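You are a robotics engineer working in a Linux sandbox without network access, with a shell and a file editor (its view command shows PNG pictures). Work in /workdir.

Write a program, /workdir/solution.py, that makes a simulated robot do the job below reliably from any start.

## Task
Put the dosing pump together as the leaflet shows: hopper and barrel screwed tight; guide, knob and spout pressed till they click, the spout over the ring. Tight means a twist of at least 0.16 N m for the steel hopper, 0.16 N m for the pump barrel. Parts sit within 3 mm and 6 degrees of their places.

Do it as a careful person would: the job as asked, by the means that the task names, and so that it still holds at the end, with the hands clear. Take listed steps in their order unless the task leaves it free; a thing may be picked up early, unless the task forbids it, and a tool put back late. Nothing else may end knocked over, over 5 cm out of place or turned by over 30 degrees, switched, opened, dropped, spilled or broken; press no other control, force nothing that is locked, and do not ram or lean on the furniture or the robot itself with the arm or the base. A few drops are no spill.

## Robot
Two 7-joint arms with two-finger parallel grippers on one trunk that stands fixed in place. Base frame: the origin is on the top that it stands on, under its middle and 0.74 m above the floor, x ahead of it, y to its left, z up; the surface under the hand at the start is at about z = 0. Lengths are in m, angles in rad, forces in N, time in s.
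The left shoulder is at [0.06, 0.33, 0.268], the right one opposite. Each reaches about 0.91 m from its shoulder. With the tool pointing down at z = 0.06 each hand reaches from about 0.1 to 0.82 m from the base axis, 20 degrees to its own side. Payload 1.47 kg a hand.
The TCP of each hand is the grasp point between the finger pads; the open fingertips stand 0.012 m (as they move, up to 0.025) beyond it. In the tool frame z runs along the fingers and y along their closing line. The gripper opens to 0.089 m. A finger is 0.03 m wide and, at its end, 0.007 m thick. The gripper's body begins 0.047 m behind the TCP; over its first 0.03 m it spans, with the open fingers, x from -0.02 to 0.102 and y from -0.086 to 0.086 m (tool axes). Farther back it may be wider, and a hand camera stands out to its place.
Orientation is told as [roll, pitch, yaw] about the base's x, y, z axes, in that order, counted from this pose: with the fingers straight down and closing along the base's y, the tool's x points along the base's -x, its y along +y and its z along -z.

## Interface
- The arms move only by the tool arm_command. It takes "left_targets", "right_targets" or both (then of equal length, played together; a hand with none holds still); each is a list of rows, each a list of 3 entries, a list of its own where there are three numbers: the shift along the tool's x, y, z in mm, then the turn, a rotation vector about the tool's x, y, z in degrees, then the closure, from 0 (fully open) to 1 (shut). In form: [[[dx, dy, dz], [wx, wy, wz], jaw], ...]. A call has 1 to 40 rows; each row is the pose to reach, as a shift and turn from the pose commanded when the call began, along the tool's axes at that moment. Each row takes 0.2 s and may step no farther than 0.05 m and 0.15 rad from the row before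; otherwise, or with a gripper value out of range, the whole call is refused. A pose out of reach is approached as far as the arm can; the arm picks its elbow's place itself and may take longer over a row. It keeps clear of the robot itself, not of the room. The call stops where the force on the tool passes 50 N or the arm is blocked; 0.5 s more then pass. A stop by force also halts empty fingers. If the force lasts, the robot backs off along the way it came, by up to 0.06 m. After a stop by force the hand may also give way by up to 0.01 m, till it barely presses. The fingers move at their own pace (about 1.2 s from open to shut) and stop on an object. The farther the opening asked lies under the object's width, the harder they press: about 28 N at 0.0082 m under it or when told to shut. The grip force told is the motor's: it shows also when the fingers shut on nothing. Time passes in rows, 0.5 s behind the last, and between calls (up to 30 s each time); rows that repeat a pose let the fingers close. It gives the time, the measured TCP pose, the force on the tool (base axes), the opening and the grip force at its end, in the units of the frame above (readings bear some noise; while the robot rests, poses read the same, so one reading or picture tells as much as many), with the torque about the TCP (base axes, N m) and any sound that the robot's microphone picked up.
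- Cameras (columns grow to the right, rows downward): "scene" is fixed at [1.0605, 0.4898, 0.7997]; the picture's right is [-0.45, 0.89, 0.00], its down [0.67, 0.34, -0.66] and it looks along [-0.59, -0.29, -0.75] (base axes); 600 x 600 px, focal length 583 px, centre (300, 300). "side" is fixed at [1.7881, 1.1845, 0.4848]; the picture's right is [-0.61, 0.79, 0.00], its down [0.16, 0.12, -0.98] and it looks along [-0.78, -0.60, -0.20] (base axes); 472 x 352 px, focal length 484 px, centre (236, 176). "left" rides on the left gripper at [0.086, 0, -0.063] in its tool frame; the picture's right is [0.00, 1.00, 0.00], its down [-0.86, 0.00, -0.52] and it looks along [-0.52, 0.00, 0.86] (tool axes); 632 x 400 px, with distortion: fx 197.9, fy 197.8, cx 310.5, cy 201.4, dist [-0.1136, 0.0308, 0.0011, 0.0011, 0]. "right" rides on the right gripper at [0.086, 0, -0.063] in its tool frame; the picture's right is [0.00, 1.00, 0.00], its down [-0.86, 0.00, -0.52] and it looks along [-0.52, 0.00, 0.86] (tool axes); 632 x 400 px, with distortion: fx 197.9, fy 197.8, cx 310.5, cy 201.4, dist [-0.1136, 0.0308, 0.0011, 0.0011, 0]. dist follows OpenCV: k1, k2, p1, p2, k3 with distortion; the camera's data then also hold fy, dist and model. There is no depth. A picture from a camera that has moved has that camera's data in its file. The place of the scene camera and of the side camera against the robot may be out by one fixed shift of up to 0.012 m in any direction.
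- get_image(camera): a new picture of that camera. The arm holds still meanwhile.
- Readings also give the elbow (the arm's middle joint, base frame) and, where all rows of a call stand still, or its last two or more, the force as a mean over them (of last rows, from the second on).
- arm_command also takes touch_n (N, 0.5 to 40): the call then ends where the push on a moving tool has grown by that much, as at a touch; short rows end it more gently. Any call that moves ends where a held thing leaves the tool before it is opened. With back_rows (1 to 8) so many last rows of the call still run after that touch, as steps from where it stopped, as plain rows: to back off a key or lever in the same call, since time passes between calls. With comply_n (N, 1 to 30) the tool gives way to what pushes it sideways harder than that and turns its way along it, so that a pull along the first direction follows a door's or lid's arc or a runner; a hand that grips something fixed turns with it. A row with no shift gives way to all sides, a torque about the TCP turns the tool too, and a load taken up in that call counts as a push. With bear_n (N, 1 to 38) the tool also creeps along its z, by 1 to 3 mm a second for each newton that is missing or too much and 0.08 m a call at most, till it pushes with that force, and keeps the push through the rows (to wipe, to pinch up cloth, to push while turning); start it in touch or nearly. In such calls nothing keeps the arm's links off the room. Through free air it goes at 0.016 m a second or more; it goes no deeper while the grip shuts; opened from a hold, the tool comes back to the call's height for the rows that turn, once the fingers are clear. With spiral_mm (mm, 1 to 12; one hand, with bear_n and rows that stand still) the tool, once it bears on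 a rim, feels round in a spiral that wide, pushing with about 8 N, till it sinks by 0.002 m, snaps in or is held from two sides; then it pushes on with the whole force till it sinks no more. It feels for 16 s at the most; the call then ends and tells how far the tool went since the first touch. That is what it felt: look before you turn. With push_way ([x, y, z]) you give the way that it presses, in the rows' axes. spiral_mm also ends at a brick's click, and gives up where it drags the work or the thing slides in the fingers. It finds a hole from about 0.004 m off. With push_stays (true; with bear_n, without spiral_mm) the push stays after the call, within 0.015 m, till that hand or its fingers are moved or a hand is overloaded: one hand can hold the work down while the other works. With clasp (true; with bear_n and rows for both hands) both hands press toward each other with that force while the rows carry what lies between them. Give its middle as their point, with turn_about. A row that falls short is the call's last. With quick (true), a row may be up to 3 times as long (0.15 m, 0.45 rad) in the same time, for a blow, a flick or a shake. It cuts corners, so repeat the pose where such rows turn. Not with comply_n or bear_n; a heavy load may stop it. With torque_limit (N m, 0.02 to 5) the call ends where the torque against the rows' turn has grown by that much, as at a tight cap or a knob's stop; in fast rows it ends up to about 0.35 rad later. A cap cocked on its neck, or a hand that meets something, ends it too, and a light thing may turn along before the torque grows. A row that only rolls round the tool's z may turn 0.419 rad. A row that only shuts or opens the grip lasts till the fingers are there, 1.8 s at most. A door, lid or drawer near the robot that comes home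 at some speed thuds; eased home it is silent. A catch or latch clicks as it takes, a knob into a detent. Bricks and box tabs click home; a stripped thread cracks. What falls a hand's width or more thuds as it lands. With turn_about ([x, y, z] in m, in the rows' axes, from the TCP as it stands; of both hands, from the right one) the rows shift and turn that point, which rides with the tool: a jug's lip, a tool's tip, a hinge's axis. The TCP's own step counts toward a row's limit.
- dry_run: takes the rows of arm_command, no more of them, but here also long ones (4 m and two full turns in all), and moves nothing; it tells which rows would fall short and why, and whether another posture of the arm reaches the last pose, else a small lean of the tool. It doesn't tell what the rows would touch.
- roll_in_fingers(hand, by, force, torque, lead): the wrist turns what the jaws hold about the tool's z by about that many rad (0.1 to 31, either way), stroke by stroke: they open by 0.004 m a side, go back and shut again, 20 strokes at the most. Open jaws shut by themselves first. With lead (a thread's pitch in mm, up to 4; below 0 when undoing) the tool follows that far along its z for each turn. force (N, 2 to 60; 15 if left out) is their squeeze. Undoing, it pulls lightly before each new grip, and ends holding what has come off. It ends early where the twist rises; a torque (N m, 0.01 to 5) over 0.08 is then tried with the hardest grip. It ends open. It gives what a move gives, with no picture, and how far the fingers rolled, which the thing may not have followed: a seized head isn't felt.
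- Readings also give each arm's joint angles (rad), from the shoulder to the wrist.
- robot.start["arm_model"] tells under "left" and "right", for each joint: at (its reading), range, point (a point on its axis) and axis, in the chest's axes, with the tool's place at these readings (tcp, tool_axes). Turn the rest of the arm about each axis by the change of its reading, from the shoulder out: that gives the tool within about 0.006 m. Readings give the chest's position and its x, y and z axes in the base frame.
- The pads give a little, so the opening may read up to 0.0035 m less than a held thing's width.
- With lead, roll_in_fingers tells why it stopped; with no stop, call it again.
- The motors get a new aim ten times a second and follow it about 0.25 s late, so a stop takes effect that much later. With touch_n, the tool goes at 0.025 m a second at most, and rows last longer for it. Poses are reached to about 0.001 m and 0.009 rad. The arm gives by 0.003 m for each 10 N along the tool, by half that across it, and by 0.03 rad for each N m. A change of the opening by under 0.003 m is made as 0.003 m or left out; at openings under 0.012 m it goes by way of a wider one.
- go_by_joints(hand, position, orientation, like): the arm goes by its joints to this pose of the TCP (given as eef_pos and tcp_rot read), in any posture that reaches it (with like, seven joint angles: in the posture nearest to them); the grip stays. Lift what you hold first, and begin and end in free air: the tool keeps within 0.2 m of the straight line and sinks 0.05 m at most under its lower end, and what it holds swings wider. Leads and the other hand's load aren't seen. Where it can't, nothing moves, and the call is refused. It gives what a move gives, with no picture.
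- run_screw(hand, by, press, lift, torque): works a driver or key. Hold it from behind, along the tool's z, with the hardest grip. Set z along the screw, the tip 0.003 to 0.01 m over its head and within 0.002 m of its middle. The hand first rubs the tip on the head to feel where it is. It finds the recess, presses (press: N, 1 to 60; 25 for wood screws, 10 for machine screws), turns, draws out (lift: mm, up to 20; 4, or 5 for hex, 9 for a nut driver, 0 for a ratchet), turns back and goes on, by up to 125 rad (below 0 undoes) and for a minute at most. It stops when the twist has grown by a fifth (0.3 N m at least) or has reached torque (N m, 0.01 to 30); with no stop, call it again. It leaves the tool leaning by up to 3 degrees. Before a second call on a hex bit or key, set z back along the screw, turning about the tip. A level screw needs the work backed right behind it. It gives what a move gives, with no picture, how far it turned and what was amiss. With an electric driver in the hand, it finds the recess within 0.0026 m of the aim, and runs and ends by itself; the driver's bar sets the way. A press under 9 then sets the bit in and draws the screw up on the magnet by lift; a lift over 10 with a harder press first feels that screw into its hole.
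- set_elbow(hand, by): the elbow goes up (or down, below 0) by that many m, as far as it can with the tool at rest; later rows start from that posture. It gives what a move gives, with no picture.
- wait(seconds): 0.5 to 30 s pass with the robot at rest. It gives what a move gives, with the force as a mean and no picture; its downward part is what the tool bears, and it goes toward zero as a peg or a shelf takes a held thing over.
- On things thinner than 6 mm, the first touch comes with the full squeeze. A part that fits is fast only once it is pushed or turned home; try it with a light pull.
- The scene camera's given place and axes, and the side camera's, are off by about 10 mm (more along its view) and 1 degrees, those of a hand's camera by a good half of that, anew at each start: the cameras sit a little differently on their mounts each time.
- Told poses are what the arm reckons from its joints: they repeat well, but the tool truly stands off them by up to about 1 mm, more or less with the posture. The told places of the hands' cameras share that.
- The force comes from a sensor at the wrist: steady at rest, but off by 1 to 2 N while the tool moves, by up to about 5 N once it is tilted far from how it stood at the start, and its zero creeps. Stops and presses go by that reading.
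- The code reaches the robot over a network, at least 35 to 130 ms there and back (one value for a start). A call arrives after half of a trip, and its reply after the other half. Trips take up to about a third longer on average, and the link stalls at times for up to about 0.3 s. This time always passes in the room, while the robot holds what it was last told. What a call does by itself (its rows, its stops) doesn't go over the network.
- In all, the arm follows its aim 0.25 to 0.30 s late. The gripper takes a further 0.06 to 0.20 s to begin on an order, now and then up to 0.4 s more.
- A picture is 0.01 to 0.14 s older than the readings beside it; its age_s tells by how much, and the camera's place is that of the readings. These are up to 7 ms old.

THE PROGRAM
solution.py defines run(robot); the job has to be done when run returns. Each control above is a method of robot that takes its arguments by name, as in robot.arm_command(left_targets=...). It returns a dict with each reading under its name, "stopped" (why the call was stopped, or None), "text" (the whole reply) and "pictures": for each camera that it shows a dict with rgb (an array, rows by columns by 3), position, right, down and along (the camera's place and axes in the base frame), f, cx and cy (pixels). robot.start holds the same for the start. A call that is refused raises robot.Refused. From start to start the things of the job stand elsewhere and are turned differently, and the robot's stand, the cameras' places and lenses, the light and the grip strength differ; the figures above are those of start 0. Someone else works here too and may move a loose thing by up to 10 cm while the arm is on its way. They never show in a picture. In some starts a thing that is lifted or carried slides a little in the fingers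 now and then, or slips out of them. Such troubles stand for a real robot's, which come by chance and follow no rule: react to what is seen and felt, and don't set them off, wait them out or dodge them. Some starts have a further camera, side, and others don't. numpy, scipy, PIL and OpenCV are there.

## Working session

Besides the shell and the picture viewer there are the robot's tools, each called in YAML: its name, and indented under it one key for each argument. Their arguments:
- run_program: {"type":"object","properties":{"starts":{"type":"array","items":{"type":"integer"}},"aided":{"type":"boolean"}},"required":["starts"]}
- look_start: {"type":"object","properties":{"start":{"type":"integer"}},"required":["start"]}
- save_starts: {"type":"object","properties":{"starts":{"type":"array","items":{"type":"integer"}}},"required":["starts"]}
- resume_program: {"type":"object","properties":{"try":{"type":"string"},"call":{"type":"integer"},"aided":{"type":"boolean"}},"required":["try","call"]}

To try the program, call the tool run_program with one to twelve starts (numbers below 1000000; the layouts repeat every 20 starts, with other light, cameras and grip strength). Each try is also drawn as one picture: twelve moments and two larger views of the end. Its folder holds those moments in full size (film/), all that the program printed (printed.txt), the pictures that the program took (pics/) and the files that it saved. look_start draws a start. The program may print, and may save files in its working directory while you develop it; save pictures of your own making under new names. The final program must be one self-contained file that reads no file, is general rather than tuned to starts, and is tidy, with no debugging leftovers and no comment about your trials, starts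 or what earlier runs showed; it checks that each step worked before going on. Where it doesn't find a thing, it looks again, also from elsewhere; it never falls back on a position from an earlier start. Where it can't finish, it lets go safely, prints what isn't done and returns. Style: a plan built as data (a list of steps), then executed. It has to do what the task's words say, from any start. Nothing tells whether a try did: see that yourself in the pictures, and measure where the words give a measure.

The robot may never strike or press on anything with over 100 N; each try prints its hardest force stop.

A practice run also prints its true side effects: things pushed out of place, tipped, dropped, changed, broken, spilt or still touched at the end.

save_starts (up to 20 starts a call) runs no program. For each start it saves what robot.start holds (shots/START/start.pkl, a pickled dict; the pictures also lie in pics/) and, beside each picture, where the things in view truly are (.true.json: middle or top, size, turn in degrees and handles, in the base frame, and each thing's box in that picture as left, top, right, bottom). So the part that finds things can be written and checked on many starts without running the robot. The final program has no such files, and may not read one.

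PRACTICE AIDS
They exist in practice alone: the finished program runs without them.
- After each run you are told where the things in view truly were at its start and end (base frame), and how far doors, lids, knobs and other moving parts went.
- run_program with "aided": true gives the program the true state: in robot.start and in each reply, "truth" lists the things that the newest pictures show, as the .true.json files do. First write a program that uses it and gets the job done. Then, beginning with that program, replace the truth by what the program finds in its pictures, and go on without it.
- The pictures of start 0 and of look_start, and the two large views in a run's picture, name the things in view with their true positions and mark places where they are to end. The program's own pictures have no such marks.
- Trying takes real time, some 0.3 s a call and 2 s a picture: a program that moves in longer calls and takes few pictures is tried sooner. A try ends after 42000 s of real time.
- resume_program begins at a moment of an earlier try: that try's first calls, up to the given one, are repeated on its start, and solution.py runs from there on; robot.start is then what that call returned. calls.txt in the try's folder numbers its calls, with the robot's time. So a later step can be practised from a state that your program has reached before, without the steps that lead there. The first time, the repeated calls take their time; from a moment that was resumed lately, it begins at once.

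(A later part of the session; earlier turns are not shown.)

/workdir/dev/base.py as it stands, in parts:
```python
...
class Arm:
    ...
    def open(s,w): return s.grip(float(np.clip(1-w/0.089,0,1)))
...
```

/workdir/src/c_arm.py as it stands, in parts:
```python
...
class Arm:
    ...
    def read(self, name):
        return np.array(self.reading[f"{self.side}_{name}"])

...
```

run_program:
  starts: [2,3,6,7]
  aided: true

```text
start 2: the program ran to its end; ended at 550 s after 346 calls; force stops 0; side effects: none; picture: runs/015_start2/film.png
truly, at the start (base frame, m): dosing pump base middle [0.506, 0.285, 0.045], turned 144.0 degrees; inlet valve middle [0.712, 0.292, 0.018], turned -178.0 degrees; pump piston middle [0.325, 0.17, 0.056], turned 180.0 degrees; hopper lid middle [0.793, 0.28, 0.018], turned -178.0 degrees; steel hopper middle [0.792, 0.175, 0.053], turned -178.0 degrees; pump barrel middle [0.245, 0.17, 0.042], turned 180.0 degrees; rod guide middle [0.327, 0.235, 0.012], turned 180.0 degrees; piston knob middle [0.327, 0.302, 0.016], turned 180.0 degrees; filling spout middle [0.25, 0.298, 0.052], turned 180.0 degrees; dosing pump leaflet middle [0.414, -0.06, 0.133], turned 174.0 degrees; washed pump tray middle [0.285, 0.23, 0.02], turned 180.0 degrees
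truly, at the end (base frame, m): dosing pump base middle [0.505, 0.285, 0.045], turned 144.0 degrees; inlet valve middle [0.543, 0.233, 0.092], turned 176.0 degrees; pump piston middle [0.487, 0.273, 0.13], turned -4.0 degrees; hopper lid middle [0.543, 0.233, 0.183], turned 175.0 degrees; steel hopper middle [0.544, 0.232, 0.127], turned -168.0 degrees; pump barrel middle [0.487, 0.273, 0.116], turned 16.0 degrees; rod guide middle [0.487, 0.273, 0.152], turned -18.0 degrees; piston knob middle [0.487, 0.273, 0.186], turned -91.0 degrees; filling spout middle [0.453, 0.326, 0.091], turned 146.0 degrees; washed pump tray middle [0.285, 0.23, 0.02], turned 180.0 degrees; dosing pump leaflet middle [0.414, -0.06, 0.133], turned 174.0 degrees; washed hopper tray middle [0.76, 0.229, 0.006], turned -178.0 degrees
 q [0.1, -0.6, 0.7, 2.7, -0.1, 1.3, 2.3]   
  filling spout near t 506.5 p [0.2499, 0.2606, 0.1277] y-1.57 t0.62 F [0.4, -0.4, -0.3] T [0.05, 0.03, 0.01] w 0.03 q [0.1, -0.6, 0.7, 2.8, -0.1, 1.2, 2.3]   
  filling spout gripped t 511.4 p [0.2495, 0.2605, 0.0869] y-1.57 t0.62 F [0.3, -0.3, -0.5] T [0.03, 0.05, 0.02] w 0.0063 q [0.1, -0.4, 0.8, 2.9, -0.2, 1.0, 2.4]   
  filling spout aside t 515.9 p [0.397, 0.2485, 0.2774] y-2.20 t0.62 F [0.1, -0.2, -0.8] T [0.01, -0.01, 0.01] w 0.0063 q [0.1, -0.6, 0.4, 2.5, -0.4, 1.1, 1.6]   
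   hold filling spout [-0.0244  0.      0.0598] [-0.0244 -0.0007  0.0593] 1
  filling spout over t 518.0 p [0.4325, 0.296, 0.1517] y-2.20 t0.62 F [0.0, -0.3, -0.7] T [0.02, -0.03, 0.0] w 0.0063 q [-0.1, -0.3, 0.4, 2.7, -0.8, 0.7, 1.8]   
   err [1.  0.6 0. ]
   hold filling spout [-0.0244  0.      0.0598] [-0.0292 -0.0006  0.0624] 5
SLID
  lowered t 524.8 p [0.4334, 0.2987, 0.1387] y-2.20 t0.62 F [0.3, -0.4, -0.8] T [0.04, 0.01, 0.03] w 0.0063 q [-0.1, -0.3, 0.4, 2.7, -0.8, 0.7, 1.9] [0.4408 0.3088 0.071 ] 1 (left hand): the force on the tool changed by as much as was asked; the c 
        true [0.454, 0.327, 0.101] 144.0 4 [0.071, 0.131] base [0.505, 0.285] 144.0
  spiral t 541.8 p [0.4263, 0.2897, 0.1288] y-2.17 t0.63 F [8.7, 2.4, 5.0] T [0.09, -0.26, -0.02] w 0.0067 q [-0.1, -0.3, 0.5, 2.7, -0.8, 0.7, 2.0] [0.4342 0.3    0.0612]  ['the left tool went since the first touch: [-0.007, -0.0077, 0.0]']
        true [0.449, 0.323, 0.096] 147.0 6 [0.065, 0.126] base [0.504, 0.283] 144.0
  press 10 t 543.6 p [0.4299, 0.2923, 0.1274] y-2.17 t0.63 F [1.7, 1.5, 9.3] T [0.12, -0.13, -0.01] w 0.0063 q [-0.1, -0.2, 0.5, 2.7, -0.8, 0.7, 2.0]   
        true [0.452, 0.325, 0.094] 146.0 4 [0.065, 0.123] base [0.505, 0.285] 144.0
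  press 18 t 545.5 p [0.4318, 0.294, 0.1255] y-2.16 t0.64 F [-0.7, 3.7, 17.9] T [0.35, -0.23, 0.05] w 0.0063 q [-0.1, -0.2, 0.5, 2.7, -0.9, 0.7, 2.0]   ['heard: snap']
        true [0.453, 0.326, 0.091] 146.0 0 [0.064, 0.118] base [0.505, 0.285] 144.0
  let go t 547.0 p [0.4317, 0.294, 0.1253] y-2.17 t0.64 F [0.1, 0.0, -0.1] T [-0.02, -0.02, 0.0] w 0.0181 q [-0.1, -0.2, 0.5, 2.7, -0.9, 0.7, 2.0]   
        true [0.453, 0.326, 0.091] 146.0 0 [0.064, 0.118] base [0.505, 0.285] 144.0
  filling spout fitted t 549.7 p [0.4143, 0.2697, 0.1696] y-2.18 t0.62 F [0.1, -0.2, -0.3] T [0.01, -0.01, 0.0] w 0.05 q [-0.0, -0.4, 0.5, 2.7, -0.6, 0.8, 1.8]   
        true [0.453, 0.326, 0.091] 146.0 0 [0.064, 0.118] base [0.505, 0.285] 144.0

start 3: the program ran to its end; ended at 547 s after 337 calls; force stops 0; side effects: none; picture: runs/015_start3/film.png
truly, at the start (base frame, m): dosing pump base middle [0.539, 0.261, 0.045], turned 80.0 degrees; inlet valve middle [0.732, 0.305, 0.018], turned 168.0 degrees; pump piston middle [0.325, 0.17, 0.056], turned 180.0 degrees; hopper lid middle [0.807, 0.274, 0.018], turned 168.0 degrees; steel hopper middle [0.78, 0.172, 0.053], turned 168.0 degrees; pump barrel middle [0.245, 0.17, 0.042], turned 180.0 degrees; rod guide middle [0.327, 0.235, 0.012], turned 180.0 degrees; piston knob middle [0.327, 0.302, 0.016], turned 180.0 degrees; filling spout middle [0.25, 0.298, 0.052], turned -180.0 degrees; washed pump tray middle [0.285, 0.23, 0.02], turned 180.0 degrees; dosing pump leaflet middle [0.616, -0.08, 0.133], turned 170.0 degrees
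truly, at the end (base frame, m): dosing pump base middle [0.539, 0.261, 0.045], turned 80.0 degrees; inlet valve middle [0.509, 0.204, 0.092], turned 157.0 degrees; pump piston middle [0.521, 0.272, 0.13], turned -77.0 degrees; hopper lid middle [0.509, 0.204, 0.183], turned 156.0 degrees; steel hopper middle [0.508, 0.204, 0.127], turned 173.0 degrees; pump barrel middle [0.521, 0.272, 0.116], turned -50.0 degrees; rod guide middle [0.521, 0.272, 0.152], turned -46.0 degrees; piston knob middle [0.521, 0.272, 0.186], turned -93.0 degrees; filling spout middle [0.554, 0.325, 0.091], turned 80.0 degrees; washed pump tray middle [0.285, 0.23, 0.02], turned 180.0 degrees; washed hopper tray middle [0.762, 0.232, 0.006], turned 168.0 degrees; dosing pump leaflet middle [0.616, -0.08, 0.133], turned 170.0 degrees
[0.2489, 0.2412, 0.151] y-1.57 t0.62 F [0.3, -0.3, -0.1] T [0.06, 0.03, 0.04] w 0.0304 q [0.2, -0.6, 0.7, 2.7, -0.1, 1.3, 2.3]   
  filling spout near t 517.0 p [0.249, 0.26, 0.1286] y-1.57 t0.62 F [0.1, -0.3, -0.1] T [0.05, 0.01, 0.02] w 0.0304 q [0.1, -0.6, 0.7, 2.8, -0.1, 1.2, 2.3]   
  filling spout gripped t 522.7 p [0.2502, 0.2606, 0.0877] y-1.57 t0.62 F [0.1, 0.1, -0.2] T [0.04, -0.04, 0.0] w 0.0064 q [0.1, -0.4, 0.8, 2.9, -0.2, 1.0, 2.4]   
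  filling spout aside t 529.1 p [0.4581, 0.3436, 0.2791] y-3.32 t0.62 F [0.4, -0.4, -0.5] T [0.03, 0.04, -0.01] w 0.0064 q [0.5, -0.8, -0.6, 2.7, -0.6, 0.6, 0.2]   
   hold filling spout [-0.0254 -0.      0.0602] [-0.0264 -0.0001  0.0599] 2
  filling spout over t 531.2 p [0.518, 0.3319, 0.1544] y-3.32 t0.62 F [0.1, -0.5, -0.3] T [0.06, 0.04, 0.02] w 0.0064 q [0.9, -0.2, -1.0, 2.7, -0.4, -0.0, 0.1]   
   err [1.1 0.4 0. ]
   hold filling spout [-0.0254 -0.      0.0602] [-0.0264  0.0002  0.0602] 2
  lowered t 536.3 p [0.5185, 0.3319, 0.1289] y-3.32 t0.62 F [0.6, -0.5, -0.2] T [0.02, -0.02, 0.0] w 0.0064 q [1.2, -0.1, -1.3, 2.7, -0.3, -0.2, -0.0] [0.5327 0.3297 0.0652] 1 (left hand): the force on the tool changed by as much as was asked; the c 
        true [0.554, 0.325, 0.092] 80.0 2 [0.064, 0.12] base [0.539, 0.261] 80.0
  press 10 t 538.1 p [0.5184, 0.3324, 0.1281] y-3.32 t0.64 F [1.2, -1.0, 9.9] T [-0.04, -0.17, -0.02] w 0.0064 q [1.3, -0.1, -1.4, 2.7, -0.3, -0.2, -0.0]   
        true [0.554, 0.325, 0.092] 80.0 2 [0.063, 0.12] base [0.539, 0.261] 80.0
  press 18 t 540.0 p [0.5192, 0.3323, 0.1273] y-3.32 t0.65 F [-1.5, -0.6, 18.5] T [-0.02, -0.36, 0.01] w 0.0064 q [1.3, -0.1, -1.4, 2.7, -0.3, -0.2, -0.0]   
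        true [0.555, 0.325, 0.091] 80.0 3 [0.062, 0.12] base [0.539, 0.261] 80.0
  press 25 t 541.9 p [0.5183, 0.3323, 0.1251] y-3.32 t0.66 F [-6.2, 0.4, 28.6] T [-0.11, -0.4, -0.05] w 0.0064 q [1.4, -0.1, -1.5, 2.8, -0.3, -0.2, -0.0]   ['heard: snap']
        true [0.554, 0.325, 0.091] 80.0 2 [0.062, 0.119] base [0.539, 0.261] 80.0
  let go t 544.4 p [0.5173, 0.3326, 0.1249] y-3.32 t0.66 F [-0.1, -0.3, -0.3] T [0.03, -0.03, 0.0] w 0.0179 q [1.4, -0.1, -1.5, 2.8, -0.3, -0.2, -0.0]   
        true [0.554, 0.325, 0.091] 80.0 0 [0.064, 0.118] base [0.539, 0.261] 80.0
  filling spout fitted t 547.3 p [0.4896, 0.3373, 0.1758] y-3.31 t0.62 F [-0.2, -0.2, 0.0] T [0.03, -0.01, 0.0] w 0.0499 q [0.6, -0.4, -0.7, 2.8, -0.5, 0.0, 0.1]   
        true [0.554, 0.325, 0.091] 80.0 0 [0.064, 0.118] base [0.539, 0.261] 80.0

start 6: the program ran to its end; ended at 531 s after 326 calls; force stops 0; side effects: none; picture: runs/015_start6/film.png
truly, at the start (base frame, m): dosing pump base middle [0.561, 0.224, 0.045], turned -102.0 degrees; inlet valve middle [0.694, 0.313, 0.018], turned -179.0 degrees; pump piston middle [0.334, 0.162, 0.056], turned -172.0 degrees; hopper lid middle [0.774, 0.3, 0.018], turned -179.0 degrees; steel hopper middle [0.771, 0.195, 0.053], turned -179.0 degrees; pump barrel middle [0.254, 0.151, 0.042], turned -172.0 degrees; rod guide middle [0.326, 0.227, 0.012], turned -172.0 degrees; piston knob middle [0.317, 0.293, 0.016], turned -172.0 degrees; filling spout middle [0.241, 0.278, 0.052], turned -172.0 degrees; dosing pump leaflet middle [0.464, -0.112, 0.133], turned -176.0 degrees; washed pump tray middle [0.286, 0.216, 0.02], turned -172.0 degrees
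truly, at the end (base frame, m): dosing pump base middle [0.56, 0.225, 0.045], turned -103.0 degrees; inlet valve middle [0.593, 0.281, 0.092], turned 177.0 degrees; pump piston middle [0.578, 0.213, 0.13], turned 111.0 degrees; hopper lid middle [0.594, 0.28, 0.183], turned -177.0 degrees; steel hopper middle [0.593, 0.281, 0.127], turned -161.0 degrees; pump barrel middle [0.577, 0.213, 0.116], turned 137.0 degrees; rod guide middle [0.577, 0.213, 0.152], turned 128.0 degrees; piston knob middle [0.578, 0.213, 0.186], turned 92.0 degrees; filling spout middle [0.241, 0.278, 0.052], turned -172.0 degrees; washed hopper tray middle [0.74, 0.249, 0.006], turned -179.0 degrees; dosing pump leaflet middle [0.464, -0.112, 0.133], turned -176.0 degrees; washed pump tray middle [0.286, 0.216, 0.02], turned -172.0 degrees
     true [0.576, 0.214, 0.188] 93.0 0 [0.176, 0.2] base [0.56, 0.225] -103.0
  let go t 511.1 p [0.5764, 0.214, 0.2116] y-4.94 t-0.00 F [0.0, -0.2, 0.5] T [0.04, 0.01, -0.01] w 0.0405 q [0.1, 0.2, 0.2, 1.8, -0.0, 1.1, -1.5]   
        true [0.578, 0.213, 0.187] 93.0 0 [0.175, 0.199] base [0.56, 0.225] -103.0
  tip t 519.9 p [0.577, 0.214, 0.224] y-4.94 t-0.00 F [0.2, -0.4, 1.0] T [0.04, 0.02, -0.01] w 0.0 q [0.1, 0.2, 0.2, 1.8, -0.0, 1.1, -1.6] [0.577  0.214  0.1997] 1 (left hand): the force on the tool changed by as much as was asked; the c 
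        true [0.578, 0.213, 0.187] 93.0 0 [0.175, 0.199] base [0.56, 0.225] -103.0
  press 10 t 521.7 p [0.5774, 0.2135, 0.2237] y-4.94 t-0.00 F [-1.4, -0.1, 10.2] T [0.06, 0.11, -0.01] w 0.0 q [0.1, 0.2, 0.2, 1.8, -0.0, 1.1, -1.5]   
        true [0.579, 0.212, 0.187] 93.0 0 [0.175, 0.199] base [0.56, 0.225] -103.0
  press 18 t 523.5 p [0.5773, 0.2135, 0.2236] y-4.94 t-0.00 F [-2.3, 0.0, 18.6] T [0.06, 0.16, -0.02] w 0.0 q [0.1, 0.2, 0.2, 1.8, -0.0, 1.1, -1.6]   
        true [0.579, 0.212, 0.187] 93.0 0 [0.175, 0.199] base [0.56, 0.225] -103.0
  press 25 t 525.3 p [0.577, 0.2134, 0.2232] y-4.94 t-0.00 F [-1.4, -0.2, 24.3] T [0.01, 0.09, -0.02] w 0.0 q [0.1, 0.2, 0.2, 1.8, -0.0, 1.1, -1.6]   
        true [0.578, 0.213, 0.187] 93.0 1 [0.175, 0.199] base [0.56, 0.225] -103.0
  press 31 t 527.1 p [0.5766, 0.2139, 0.2222] y-4.94 t0.00 F [-1.3, -0.3, 30.9] T [0.06, 0.08, 0.0] w 0.0 q [0.1, 0.2, 0.2, 1.8, -0.0, 1.1, -1.6]   ['heard: snap']
        true [0.578, 0.213, 0.186] 93.0 0 [0.174, 0.198] base [0.56, 0.225] -103.0
  piston knob fitted t 530.3 p [0.5763, 0.2137, 0.261] y-4.94 t-0.00 F [-0.1, -0.4, 0.3] T [0.07, 0.0, -0.01] w 0.072 q [0.1, 0.2, 0.2, 1.7, -0.0, 1.3, -1.5]   
        true [0.578, 0.213, 0.186] 92.0 0 [0.174, 0.198] base [0.56, 0.225] -103.0
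== filling spout
TROUBLE the hand cannot get at it
  trouble t 530.3 p [0.5763, 0.2137, 0.261] y-4.94 t-0.00 F [-0.1, -0.4, 0.3] T [0.07, 0.0, -0.01] w 0.072 q [0.1, 0.2, 0.2, 1.7, -0.0, 1.3, -1.5]   
        true [0.241, 0.278, 0.052] -172.0 1 [0.024, 0.08] base [0.56, 0.225] -103.0
  trouble t 531.4 p [0.5763, 0.2136, 0.261] y-4.94 t-0.00 F [-0.1, -0.2, 0.6] T [0.04, -0.01, -0.01] w 0.072 q [0.1, 0.2, 0.2, 1.7, -0.0, 1.3, -1.5]   
        true [0.241, 0.278, 0.052] -172.0 1 [0.024, 0.08] base [0.56, 0.225] -103.0
  trouble t 531.4 p [0.5763, 0.2136, 0.261] y-4.94 t-0.00 F [-0.1, -0.2, 0.6] T [0.04, -0.01, -0.01] w 0.072 q [0.1, 0.2, 0.2, 1.7, -0.0, 1.3, -1.5]

start 7: the program ran to its end; ended at 532 s after 343 calls; force stops 0; side effects: none; picture: runs/015_start7/film.png
truly, at the start (base frame, m): dosing pump base middle [0.561, 0.207, 0.045], turned 116.0 degrees; inlet valve middle [0.744, 0.318, 0.018], turned 174.0 degrees; pump piston middle [0.332, 0.168, 0.056], turned 179.0 degrees; hopper lid middle [0.823, 0.295, 0.018], turned 174.0 degrees; steel hopper middle [0.807, 0.191, 0.053], turned 174.0 degrees; pump barrel middle [0.252, 0.169, 0.042], turned 179.0 degrees; rod guide middle [0.335, 0.233, 0.012], turned 179.0 degrees; piston knob middle [0.335, 0.3, 0.016], turned 179.0 degrees; filling spout middle [0.258, 0.297, 0.052], turned 179.0 degrees; dosing pump leaflet middle [0.4, -0.063, 0.133], turned 173.0 degrees; washed pump tray middle [0.293, 0.228, 0.02], turned 179.0 degrees
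truly, at the end (base frame, m): dosing pump base middle [0.558, 0.204, 0.045], turned 114.0 degrees; inlet valve middle [0.566, 0.14, 0.092], turned 153.0 degrees; pump piston middle [0.537, 0.203, 0.13], turned -35.0 degrees; hopper lid middle [0.566, 0.139, 0.183], turned 156.0 degrees; steel hopper middle [0.565, 0.14, 0.127], turned 171.0 degrees; pump barrel middle [0.537, 0.203, 0.116], turned -16.0 degrees; rod guide middle [0.537, 0.203, 0.152], turned -13.0 degrees; piston knob middle [0.537, 0.203, 0.186], turned -59.0 degrees; filling spout middle [0.534, 0.266, 0.091], turned 115.0 degrees; washed pump tray middle [0.293, 0.228, 0.02], turned 179.0 degrees; dosing pump leaflet middle [0.4, -0.063, 0.133], turned 173.0 degrees; washed hopper tray middle [0.783, 0.249, 0.006], turned 174.0 degrees; type holder middle [0.685, 0.111, -0.183], turned 180.0 degrees; spa pack middle [0.305, 0.105, -0.187], turned 180.0 degrees
 y-1.15 t0.01 F [-0.2, -0.3, -0.1] T [0.04, -0.02, 0.01] w 0.0715 q [0.1, 0.1, 0.1, 1.8, -0.0, 1.2, 2.3]   
        true [0.537, 0.203, 0.186] -59.0 0 [0.174, 0.198] base [0.558, 0.204] 114.0
== filling spout
  filling spout above t 499.1 p [0.2567, 0.2408, 0.149] y-1.59 t0.62 F [0.4, 0.0, 0.2] T [-0.02, 0.05, 0.05] w 0.0299 q [0.4, -0.5, 0.4, 2.7, -0.3, 1.3, 2.4]   
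  filling spout near t 500.2 p [0.2573, 0.2596, 0.1273] y-1.59 t0.62 F [0.2, -0.3, -0.4] T [0.05, 0.04, 0.05] w 0.0299 q [0.4, -0.5, 0.4, 2.8, -0.3, 1.2, 2.4]   
  filling spout gripped t 508.8 p [0.2575, 0.2595, 0.0879] y-1.59 t0.62 F [0.5, 0.1, 0.0] T [-0.01, 0.03, 0.05] w 0.0064 q [0.3, -0.3, 0.5, 2.8, -0.3, 1.1, 2.5]   
  filling spout aside t 514.1 p [0.4435, 0.2277, 0.279] y-2.72 t0.62 F [-0.1, -0.4, -0.9] T [0.04, -0.02, 0.04] w 0.0064 q [0.5, -0.6, -0.0, 2.6, -0.7, 0.8, 1.3]   
   hold filling spout [-0.0251 -0.      0.0605] [-0.0248 -0.      0.0598] 1
  filling spout over t 516.3 p [0.4997, 0.2531, 0.1539] y-2.72 t0.62 F [0.2, -0.7, -1.2] T [0.09, 0.0, 0.07] w 0.0064 q [0.3, -0.2, -0.0, 2.6, -1.1, 0.4, 1.6]   
   err [0.3 1.6 0. ]
   hold filling spout [-0.0251 -0.      0.0605] [-0.0255  0.0012  0.0602] 1
  lowered t 523.4 p [0.4994, 0.2517, 0.128] y-2.72 t0.62 F [0.2, -0.4, 0.3] T [0.09, -0.06, 0.05] w 0.0064 q [0.2, -0.1, -0.0, 2.6, -1.2, 0.4, 1.8] [0.5129 0.2577 0.0642] 1 (left hand): the force on the tool changed by as much as was asked; the c 
        true [0.534, 0.266, 0.092] 114.0 0 [0.065, 0.12] base [0.558, 0.204] 114.0
  press 10 t 525.2 p [0.5016, 0.2515, 0.1272] y-2.71 t0.63 F [-1.4, 0.3, 9.4] T [0.13, -0.15, 0.05] w 0.0064 q [0.2, -0.1, -0.0, 2.6, -1.3, 0.4, 1.8]   
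        true [0.535, 0.266, 0.091] 114.0 3 [0.062, 0.12] base [0.558, 0.204] 114.0
  press 18 t 527.0 p [0.4997, 0.2518, 0.1261] y-2.71 t0.64 F [-4.7, 1.0, 17.8] T [0.24, -0.33, 0.13] w 0.0064 q [0.2, -0.1, -0.0, 2.6, -1.3, 0.4, 1.8]   ['heard: snap']
        true [0.534, 0.266, 0.091] 115.0 1 [0.064, 0.119] base [0.558, 0.204] 114.0
  let go t 528.7 p [0.4992, 0.2519, 0.1261] y-2.71 t0.64 F [0.2, -0.4, -0.5] T [0.05, -0.01, 0.05] w 0.018 q [0.2, -0.1, -0.0, 2.6, -1.3, 0.4, 1.8]   
        true [0.534, 0.266, 0.091] 115.0 0 [0.064, 0.118] base [0.558, 0.204] 114.0
  filling spout fitted t 531.4 p [0.4733, 0.2402, 0.168] y-2.72 t0.62 F [0.3, -0.4, -0.6] T [0.06, -0.01, 0.06] w 0.0499 q [0.3, -0.3, -0.0, 2.7, -1.0, 0.5, 1.6]   
        true [0.534, 0.266, 0.091] 115.0 0 [0.064, 0.118] base [0.558, 0.204] 114.0
```

```bash
cd /workdir; cat > dev/ev.py <<'E'
import sys,re
for d in sys.argv[1:]:
    L=open(d+'/printed.txt').read().split('\n'); print('#####',d)
    for i,l in enumerate(L):
        t=L[i+1].strip()[5:] if i+1<len(L) and 'true' in L[i+1] else ''
        m=re.match(r'\s+(lowered|spiral|tip|tight \S+) t (\S+)',l)
        if l.startswith('=='): print(l[3:],end=': ')
        elif 'err' in l[:8]: print(l.strip(),end=' ')
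        elif m:
            z=re.findall(r'\] \[([^\]]*)\]',l.split(' q ')[1]); F=re.search(r'F (\[[^\]]*\])',l).group(1)
            tt=re.match(r'(\[[^\]]*\]) (\S+) (\S+) (\[[^\]]*\]) base (.*)',t)
            print('|',m.group(1),m.group(2),z[0].split()[-1] if z and m.group(1)[:3]!='tig' else '',F if m.group(1)=='spiral' else '','tilt'+tt.group(3),tt.group(5) if m.group(1)!='tip' else '',(re.search(r'hand\): (.{12})',l) or [0,'nostop'])[1] if m.group(1)=='spiral' else '',end=' ')
        elif 'snap' in l: print('| SNAP',l.split()[1],end=' ')
        elif 'fitted' in l: print()
        elif re.search('SLID|MOVED|TROUBLE|dry',l): print('\n   ***',l[:260],L[i-1] if 'SLID' in l else '')
E
python3 dev/ev.py runs/015_start*
```

```text
##### runs/015_start2
inlet valve: err [0.9 1.6 0. ] | lowered 52.7 0.0872  tilt0 [0.506, 0.285] 144.0  | spiral 60.1 0.0779 [0.0, -0.4, 0.4] tilt1 [0.506, 0.285] 144.0 it sank and  
steel hopper: 
   *** SLID    hold steel hopper [-0.0203  0.      0.0866] [-0.0219  0.0003  0.0921] 0
err [-1.2  0.7  0. ] | lowered 90.3 0.0845  tilt0 [0.506, 0.285] 144.0  | tight 12.42 193.0   tilt0 [0.506, 0.285] 144.0  
hopper lid: err [-1.3  0.2  0. ] | lowered 218.8 0.1694  tilt0 [0.506, 0.285] 144.0  
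pump barrel: err [-1.5  0.4  0. ] | lowered 249.4 0.0843  tilt0 [0.506, 0.285] 144.0  | tight 12.47 357.6   tilt0 [0.506, 0.285] 144.0  
pump piston: err [-1.   0.4  0. ] | lowered 388.9 0.0783  tilt1 [0.506, 0.285] 144.0  
rod guide: 
   ***   dry: left hand would fall short: row 6, 7, 8 (row 6: the arm would meet the robot's body; short by 0.014 m and 1.78 rad; another posture of the arm reaches the last pose) 

   ***   dry: left hand would fall short: row 6, 7, 8 (row 6: the arm would meet the robot's body; short by 0.012 m and 1.588 rad; another posture of the arm reaches the last pose) 

   ***   dry: left hand would fall short: row 6, 7, 8 (row 6: joint 2, 7 at its end (1 is at the shoulder); short by 0.011 m and 1.396 rad; another posture of the arm reaches the last pose) 
err [-1.4  1.   0. ] | lowered 428.9 0.1513  tilt1 [0.506, 0.285] 144.0  | spiral 446.5 0.1456 [-4.7, 11.0, 8.6] tilt1 [0.505, 0.285] 144.0 nostop | tip 453.4 0.1614  tilt0   | SNAP 18 
piston knob: 
   *** SLID    hold piston knob [0.0006 0.     0.0358] [ 0.0009 -0.0006  0.0382] 0
err [1.3 1.2 0. ] | lowered 484.6 0.1747  tilt1 [0.505, 0.285] 144.0  | tip 490.9 0.1999  tilt0   | SNAP 31 
filling spout: err [1.  0.6 0. ] 
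   *** SLID    hold filling spout [-0.0244  0.      0.0598] [-0.0292 -0.0006  0.0624] 5
| lowered 524.8 0.071  tilt4 [0.505, 0.285] 144.0  | spiral 541.8 0.0612 [8.7, 2.4, 5.0] tilt6 [0.504, 0.283] 144.0 nostop | SNAP 18 
##### runs/015_start3
inlet valve: err [-1.9 -0.   0. ] | lowered 59.5 0.0891  tilt1 [0.539, 0.261] 80.0  | spiral 77.9 0.0784 [-7.5, 4.5, 11.2] tilt1 [0.539, 0.261] 80.0 nostop 
steel hopper: err [-0.3 -0.6  0. ] 
   *** SLID    hold steel hopper [-0.0198 -0.      0.0866] [-0.0215 -0.0005  0.0877] 0
| lowered 106.2 0.0836  tilt0 [0.539, 0.261] 80.0  | tight 12.46 206.3   tilt0 [0.539, 0.261] 80.0  
hopper lid: 
   *** SLID    hold hopper lid [-0.0051 -0.      0.0397] [-0.0069 -0.0001  0.0407] 0
err [ 1.3 -0.3  0. ] | lowered 234.4 0.1749  tilt1 [0.539, 0.261] 80.0  | spiral 238.9 0.1692 [-0.1, -0.2, 0.4] tilt0 [0.539, 0.261] 80.0 it sank and  
pump barrel: err [-1.   0.6  0. ] | lowered 269.9 0.0838  tilt0 [0.539, 0.261] 80.0  | tight 12.44 374.8   tilt0 [0.539, 0.261] 80.0  
pump piston: err [ 0.5 -1.4  0. ] | lowered 406.9 0.0776  tilt0 [0.539, 0.261] 80.0  
rod guide: err [ 0.7 -1.3  0. ] | lowered 440.9 0.1515  tilt1 [0.539, 0.261] 80.0  | spiral 444.6 0.1446 [-0.2, 0.2, 0.2] tilt1 [0.539, 0.261] 80.0 it sank and  | tip 450.8 0.1593  tilt0   | SNAP 25 
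piston knob: err [1.1 1.1 0. ] | lowered 486.5 0.1787  tilt1 [0.539, 0.261] 80.0  | spiral 495.1 0.1748 [0.5, -0.7, 0.3] tilt1 [0.539, 0.261] 80.0 it sank and  | tip 501.8 0.198  tilt0   | SNAP 31 
filling spout: err [1.1 0.4 0. ] | lowered 536.3 0.0652  tilt2 [0.539, 0.261] 80.0  | SNAP 25 
##### runs/015_start6
inlet valve: err [-1.7  0.   0. ] | lowered 51.9 0.089  tilt1 [0.561, 0.224] -102.0  | spiral 55.4 0.0779 [0.0, -0.4, 1.0] tilt0 [0.561, 0.224] -102.0 it sank and  
steel hopper: err [-1.8  0.6  0. ] | lowered 86.5 0.0899  tilt1 [0.561, 0.224] -102.0  | spiral 103.7 0.0839 [-6.0, -5.8, 6.5] tilt0 [0.561, 0.224] -102.0 nostop | tight 12.34 196.5   tilt0 [0.561, 0.224] -102.0  
hopper lid: err [ 0.7 -0.1  0. ] | lowered 221.0 0.174  tilt2 [0.561, 0.224] -102.0  | spiral 238.2 0.1694 [-4.0, 2.7, 6.6] tilt1 [0.56, 0.225] -103.0 nostop 
pump barrel: err [-1.5 -0.5  0. ] | lowered 266.9 0.0899  tilt1 [0.559, 0.225] -103.0  | spiral 284.5 0.0852 [-6.3, 7.3, 6.9] tilt2 [0.561, 0.225] -103.0 nostop | tight 12.52 403.8   tilt0 [0.56, 0.225] -103.0  
pump piston: err [ 0.4 -0.6  0. ] | lowered 434.3 0.0783  tilt0 [0.56, 0.225] -103.0  
rod guide: err [1.2 0.5 0. ] | lowered 464.3 0.1527  tilt1 [0.56, 0.225] -103.0  | spiral 467.2 0.1457 [-0.4, -0.2, 1.6] tilt1 [0.56, 0.225] -103.0 it sank and  | tip 476.9 0.1613  tilt0   | SNAP 25 
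piston knob: err [-1.5  0.3  0. ] | lowered 509.9 0.1756  tilt0 [0.56, 0.225] -103.0  | tip 519.9 0.1997  tilt0   | SNAP 31 
filling spout: 
   *** TROUBLE the hand cannot get at it 
##### runs/015_start7
inlet valve: err [ 1.8 -0.1  0. ] | lowered 49.6 0.0886  tilt0 [0.561, 0.207] 116.0  | spiral 52.9 0.0779 [-0.2, -0.4, 0.5] tilt0 [0.561, 0.207] 116.0 it sank and  
steel hopper: err [1.7 0.9 0. ] | lowered 78.4 0.0896  tilt2 [0.561, 0.207] 116.0  | spiral 84.8 0.0843 [-4.4, -2.2, 0.0] tilt0 [0.558, 0.204] 114.0 it sank and  | tight 12.43 183.6   tilt0 [0.558, 0.204] 114.0  
hopper lid: 
   *** MOVED base Place(foot=array([0.56265199, 0.20792154, 0.        ]), yaw=np.float64(2.0245819323134224), lean=0.0) Place(foot=array([0.55795695, 0.20282415, 0.        ]), yaw=np.float64(1.9896753472735358), lean=0.0) 
err [-0.  -1.2  0. ] | lowered 216.6 0.1735  tilt0 [0.558, 0.204] 114.0  | spiral 225.2 0.1693 [-2.0, 0.5, 0.4] tilt0 [0.558, 0.204] 114.0 it sank and  
pump barrel: err [-1.6  0.7  0. ] | lowered 256.6 0.084  tilt0 [0.558, 0.204] 114.0  | tight 12.44 357.4   tilt0 [0.558, 0.204] 114.0  
pump piston: err [1.1 0.7 0. ] | lowered 388.2 0.1506  tilt0 [0.558, 0.204] 114.0  | spiral 394.8 0.0778 [-0.4, -0.2, 0.5] tilt1 [0.558, 0.204] 114.0 it sank and  
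rod guide: err [1.1 1.1 0. ] | lowered 427.5 0.1524  tilt0 [0.558, 0.204] 114.0  | spiral 431.6 0.1451 [-0.2, 0.1, 0.8] tilt0 [0.558, 0.204] 114.0 it sank and  | tip 437.8 0.1608  tilt0   | SNAP 31 
piston knob: err [-1.7  0.6  0. ] | lowered 478.9 0.1753  tilt1 [0.558, 0.204] 114.0  | tip 485.0 0.1993  tilt0   | SNAP 31 
filling spout: err [0.3 1.6 0. ] | lowered 523.4 0.0642  tilt0 [0.558, 0.204] 114.0  | SNAP 18 
```

```bash
cd /workdir; ls; ls src dev runs; wc -l src/*
```

```text
build_aided.sh
dev
pics
runs
shots
solution.py
src
start0
view
dev:
ba.py
base.py
e1.py
e2.py
e3.py
e4.py
e5.py
e6.py
e7.py
e8.py
ev.py
geo.py
kin.py
log.sh
p1.py
sheet.py
v1.py
x4.npy

runs:
002_start2
003_start2
004_start4
005_start4
006_start4
007_start4
008_start4
009_start4
010_start4
011_start4
012_start0
013_start0
013_start1
013_start8
014_start5
015_start2
015_start3
015_start6
015_start7

src:
a_head.py
b_truth.py
c_arm.py
d_task.py
   77 src/a_head.py
   58 src/b_truth.py
  169 src/c_arm.py
  324 src/d_task.py
  628 total
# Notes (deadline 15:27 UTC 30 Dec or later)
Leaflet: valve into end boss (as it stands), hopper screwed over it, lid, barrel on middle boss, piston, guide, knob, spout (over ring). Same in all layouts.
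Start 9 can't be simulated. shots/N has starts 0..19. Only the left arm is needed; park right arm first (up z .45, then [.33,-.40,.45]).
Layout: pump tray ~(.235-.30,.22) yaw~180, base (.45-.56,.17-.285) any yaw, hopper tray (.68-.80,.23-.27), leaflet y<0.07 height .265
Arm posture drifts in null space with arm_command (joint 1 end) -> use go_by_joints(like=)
Left q7 = yaw - azimuth + pi (limit 3.054) -> keep yaw-azimuth in (-6.19,-0.09), middle -pi = camera on the outer side. Vertical-tool reach 0.72 from shoulder (.06,.33): lid & hopper need a tilted grasp.
Vertical tool needs r>=~0.22 from shoulder (q4 limit) -> spout (r .14-.19) needs tilt. Gripper = xArm G1: finger pivot y = w/2+.026 (+.012 radius), .049..037 behind TCP; tips .012(open)..025(shut) beyond TCP.
```

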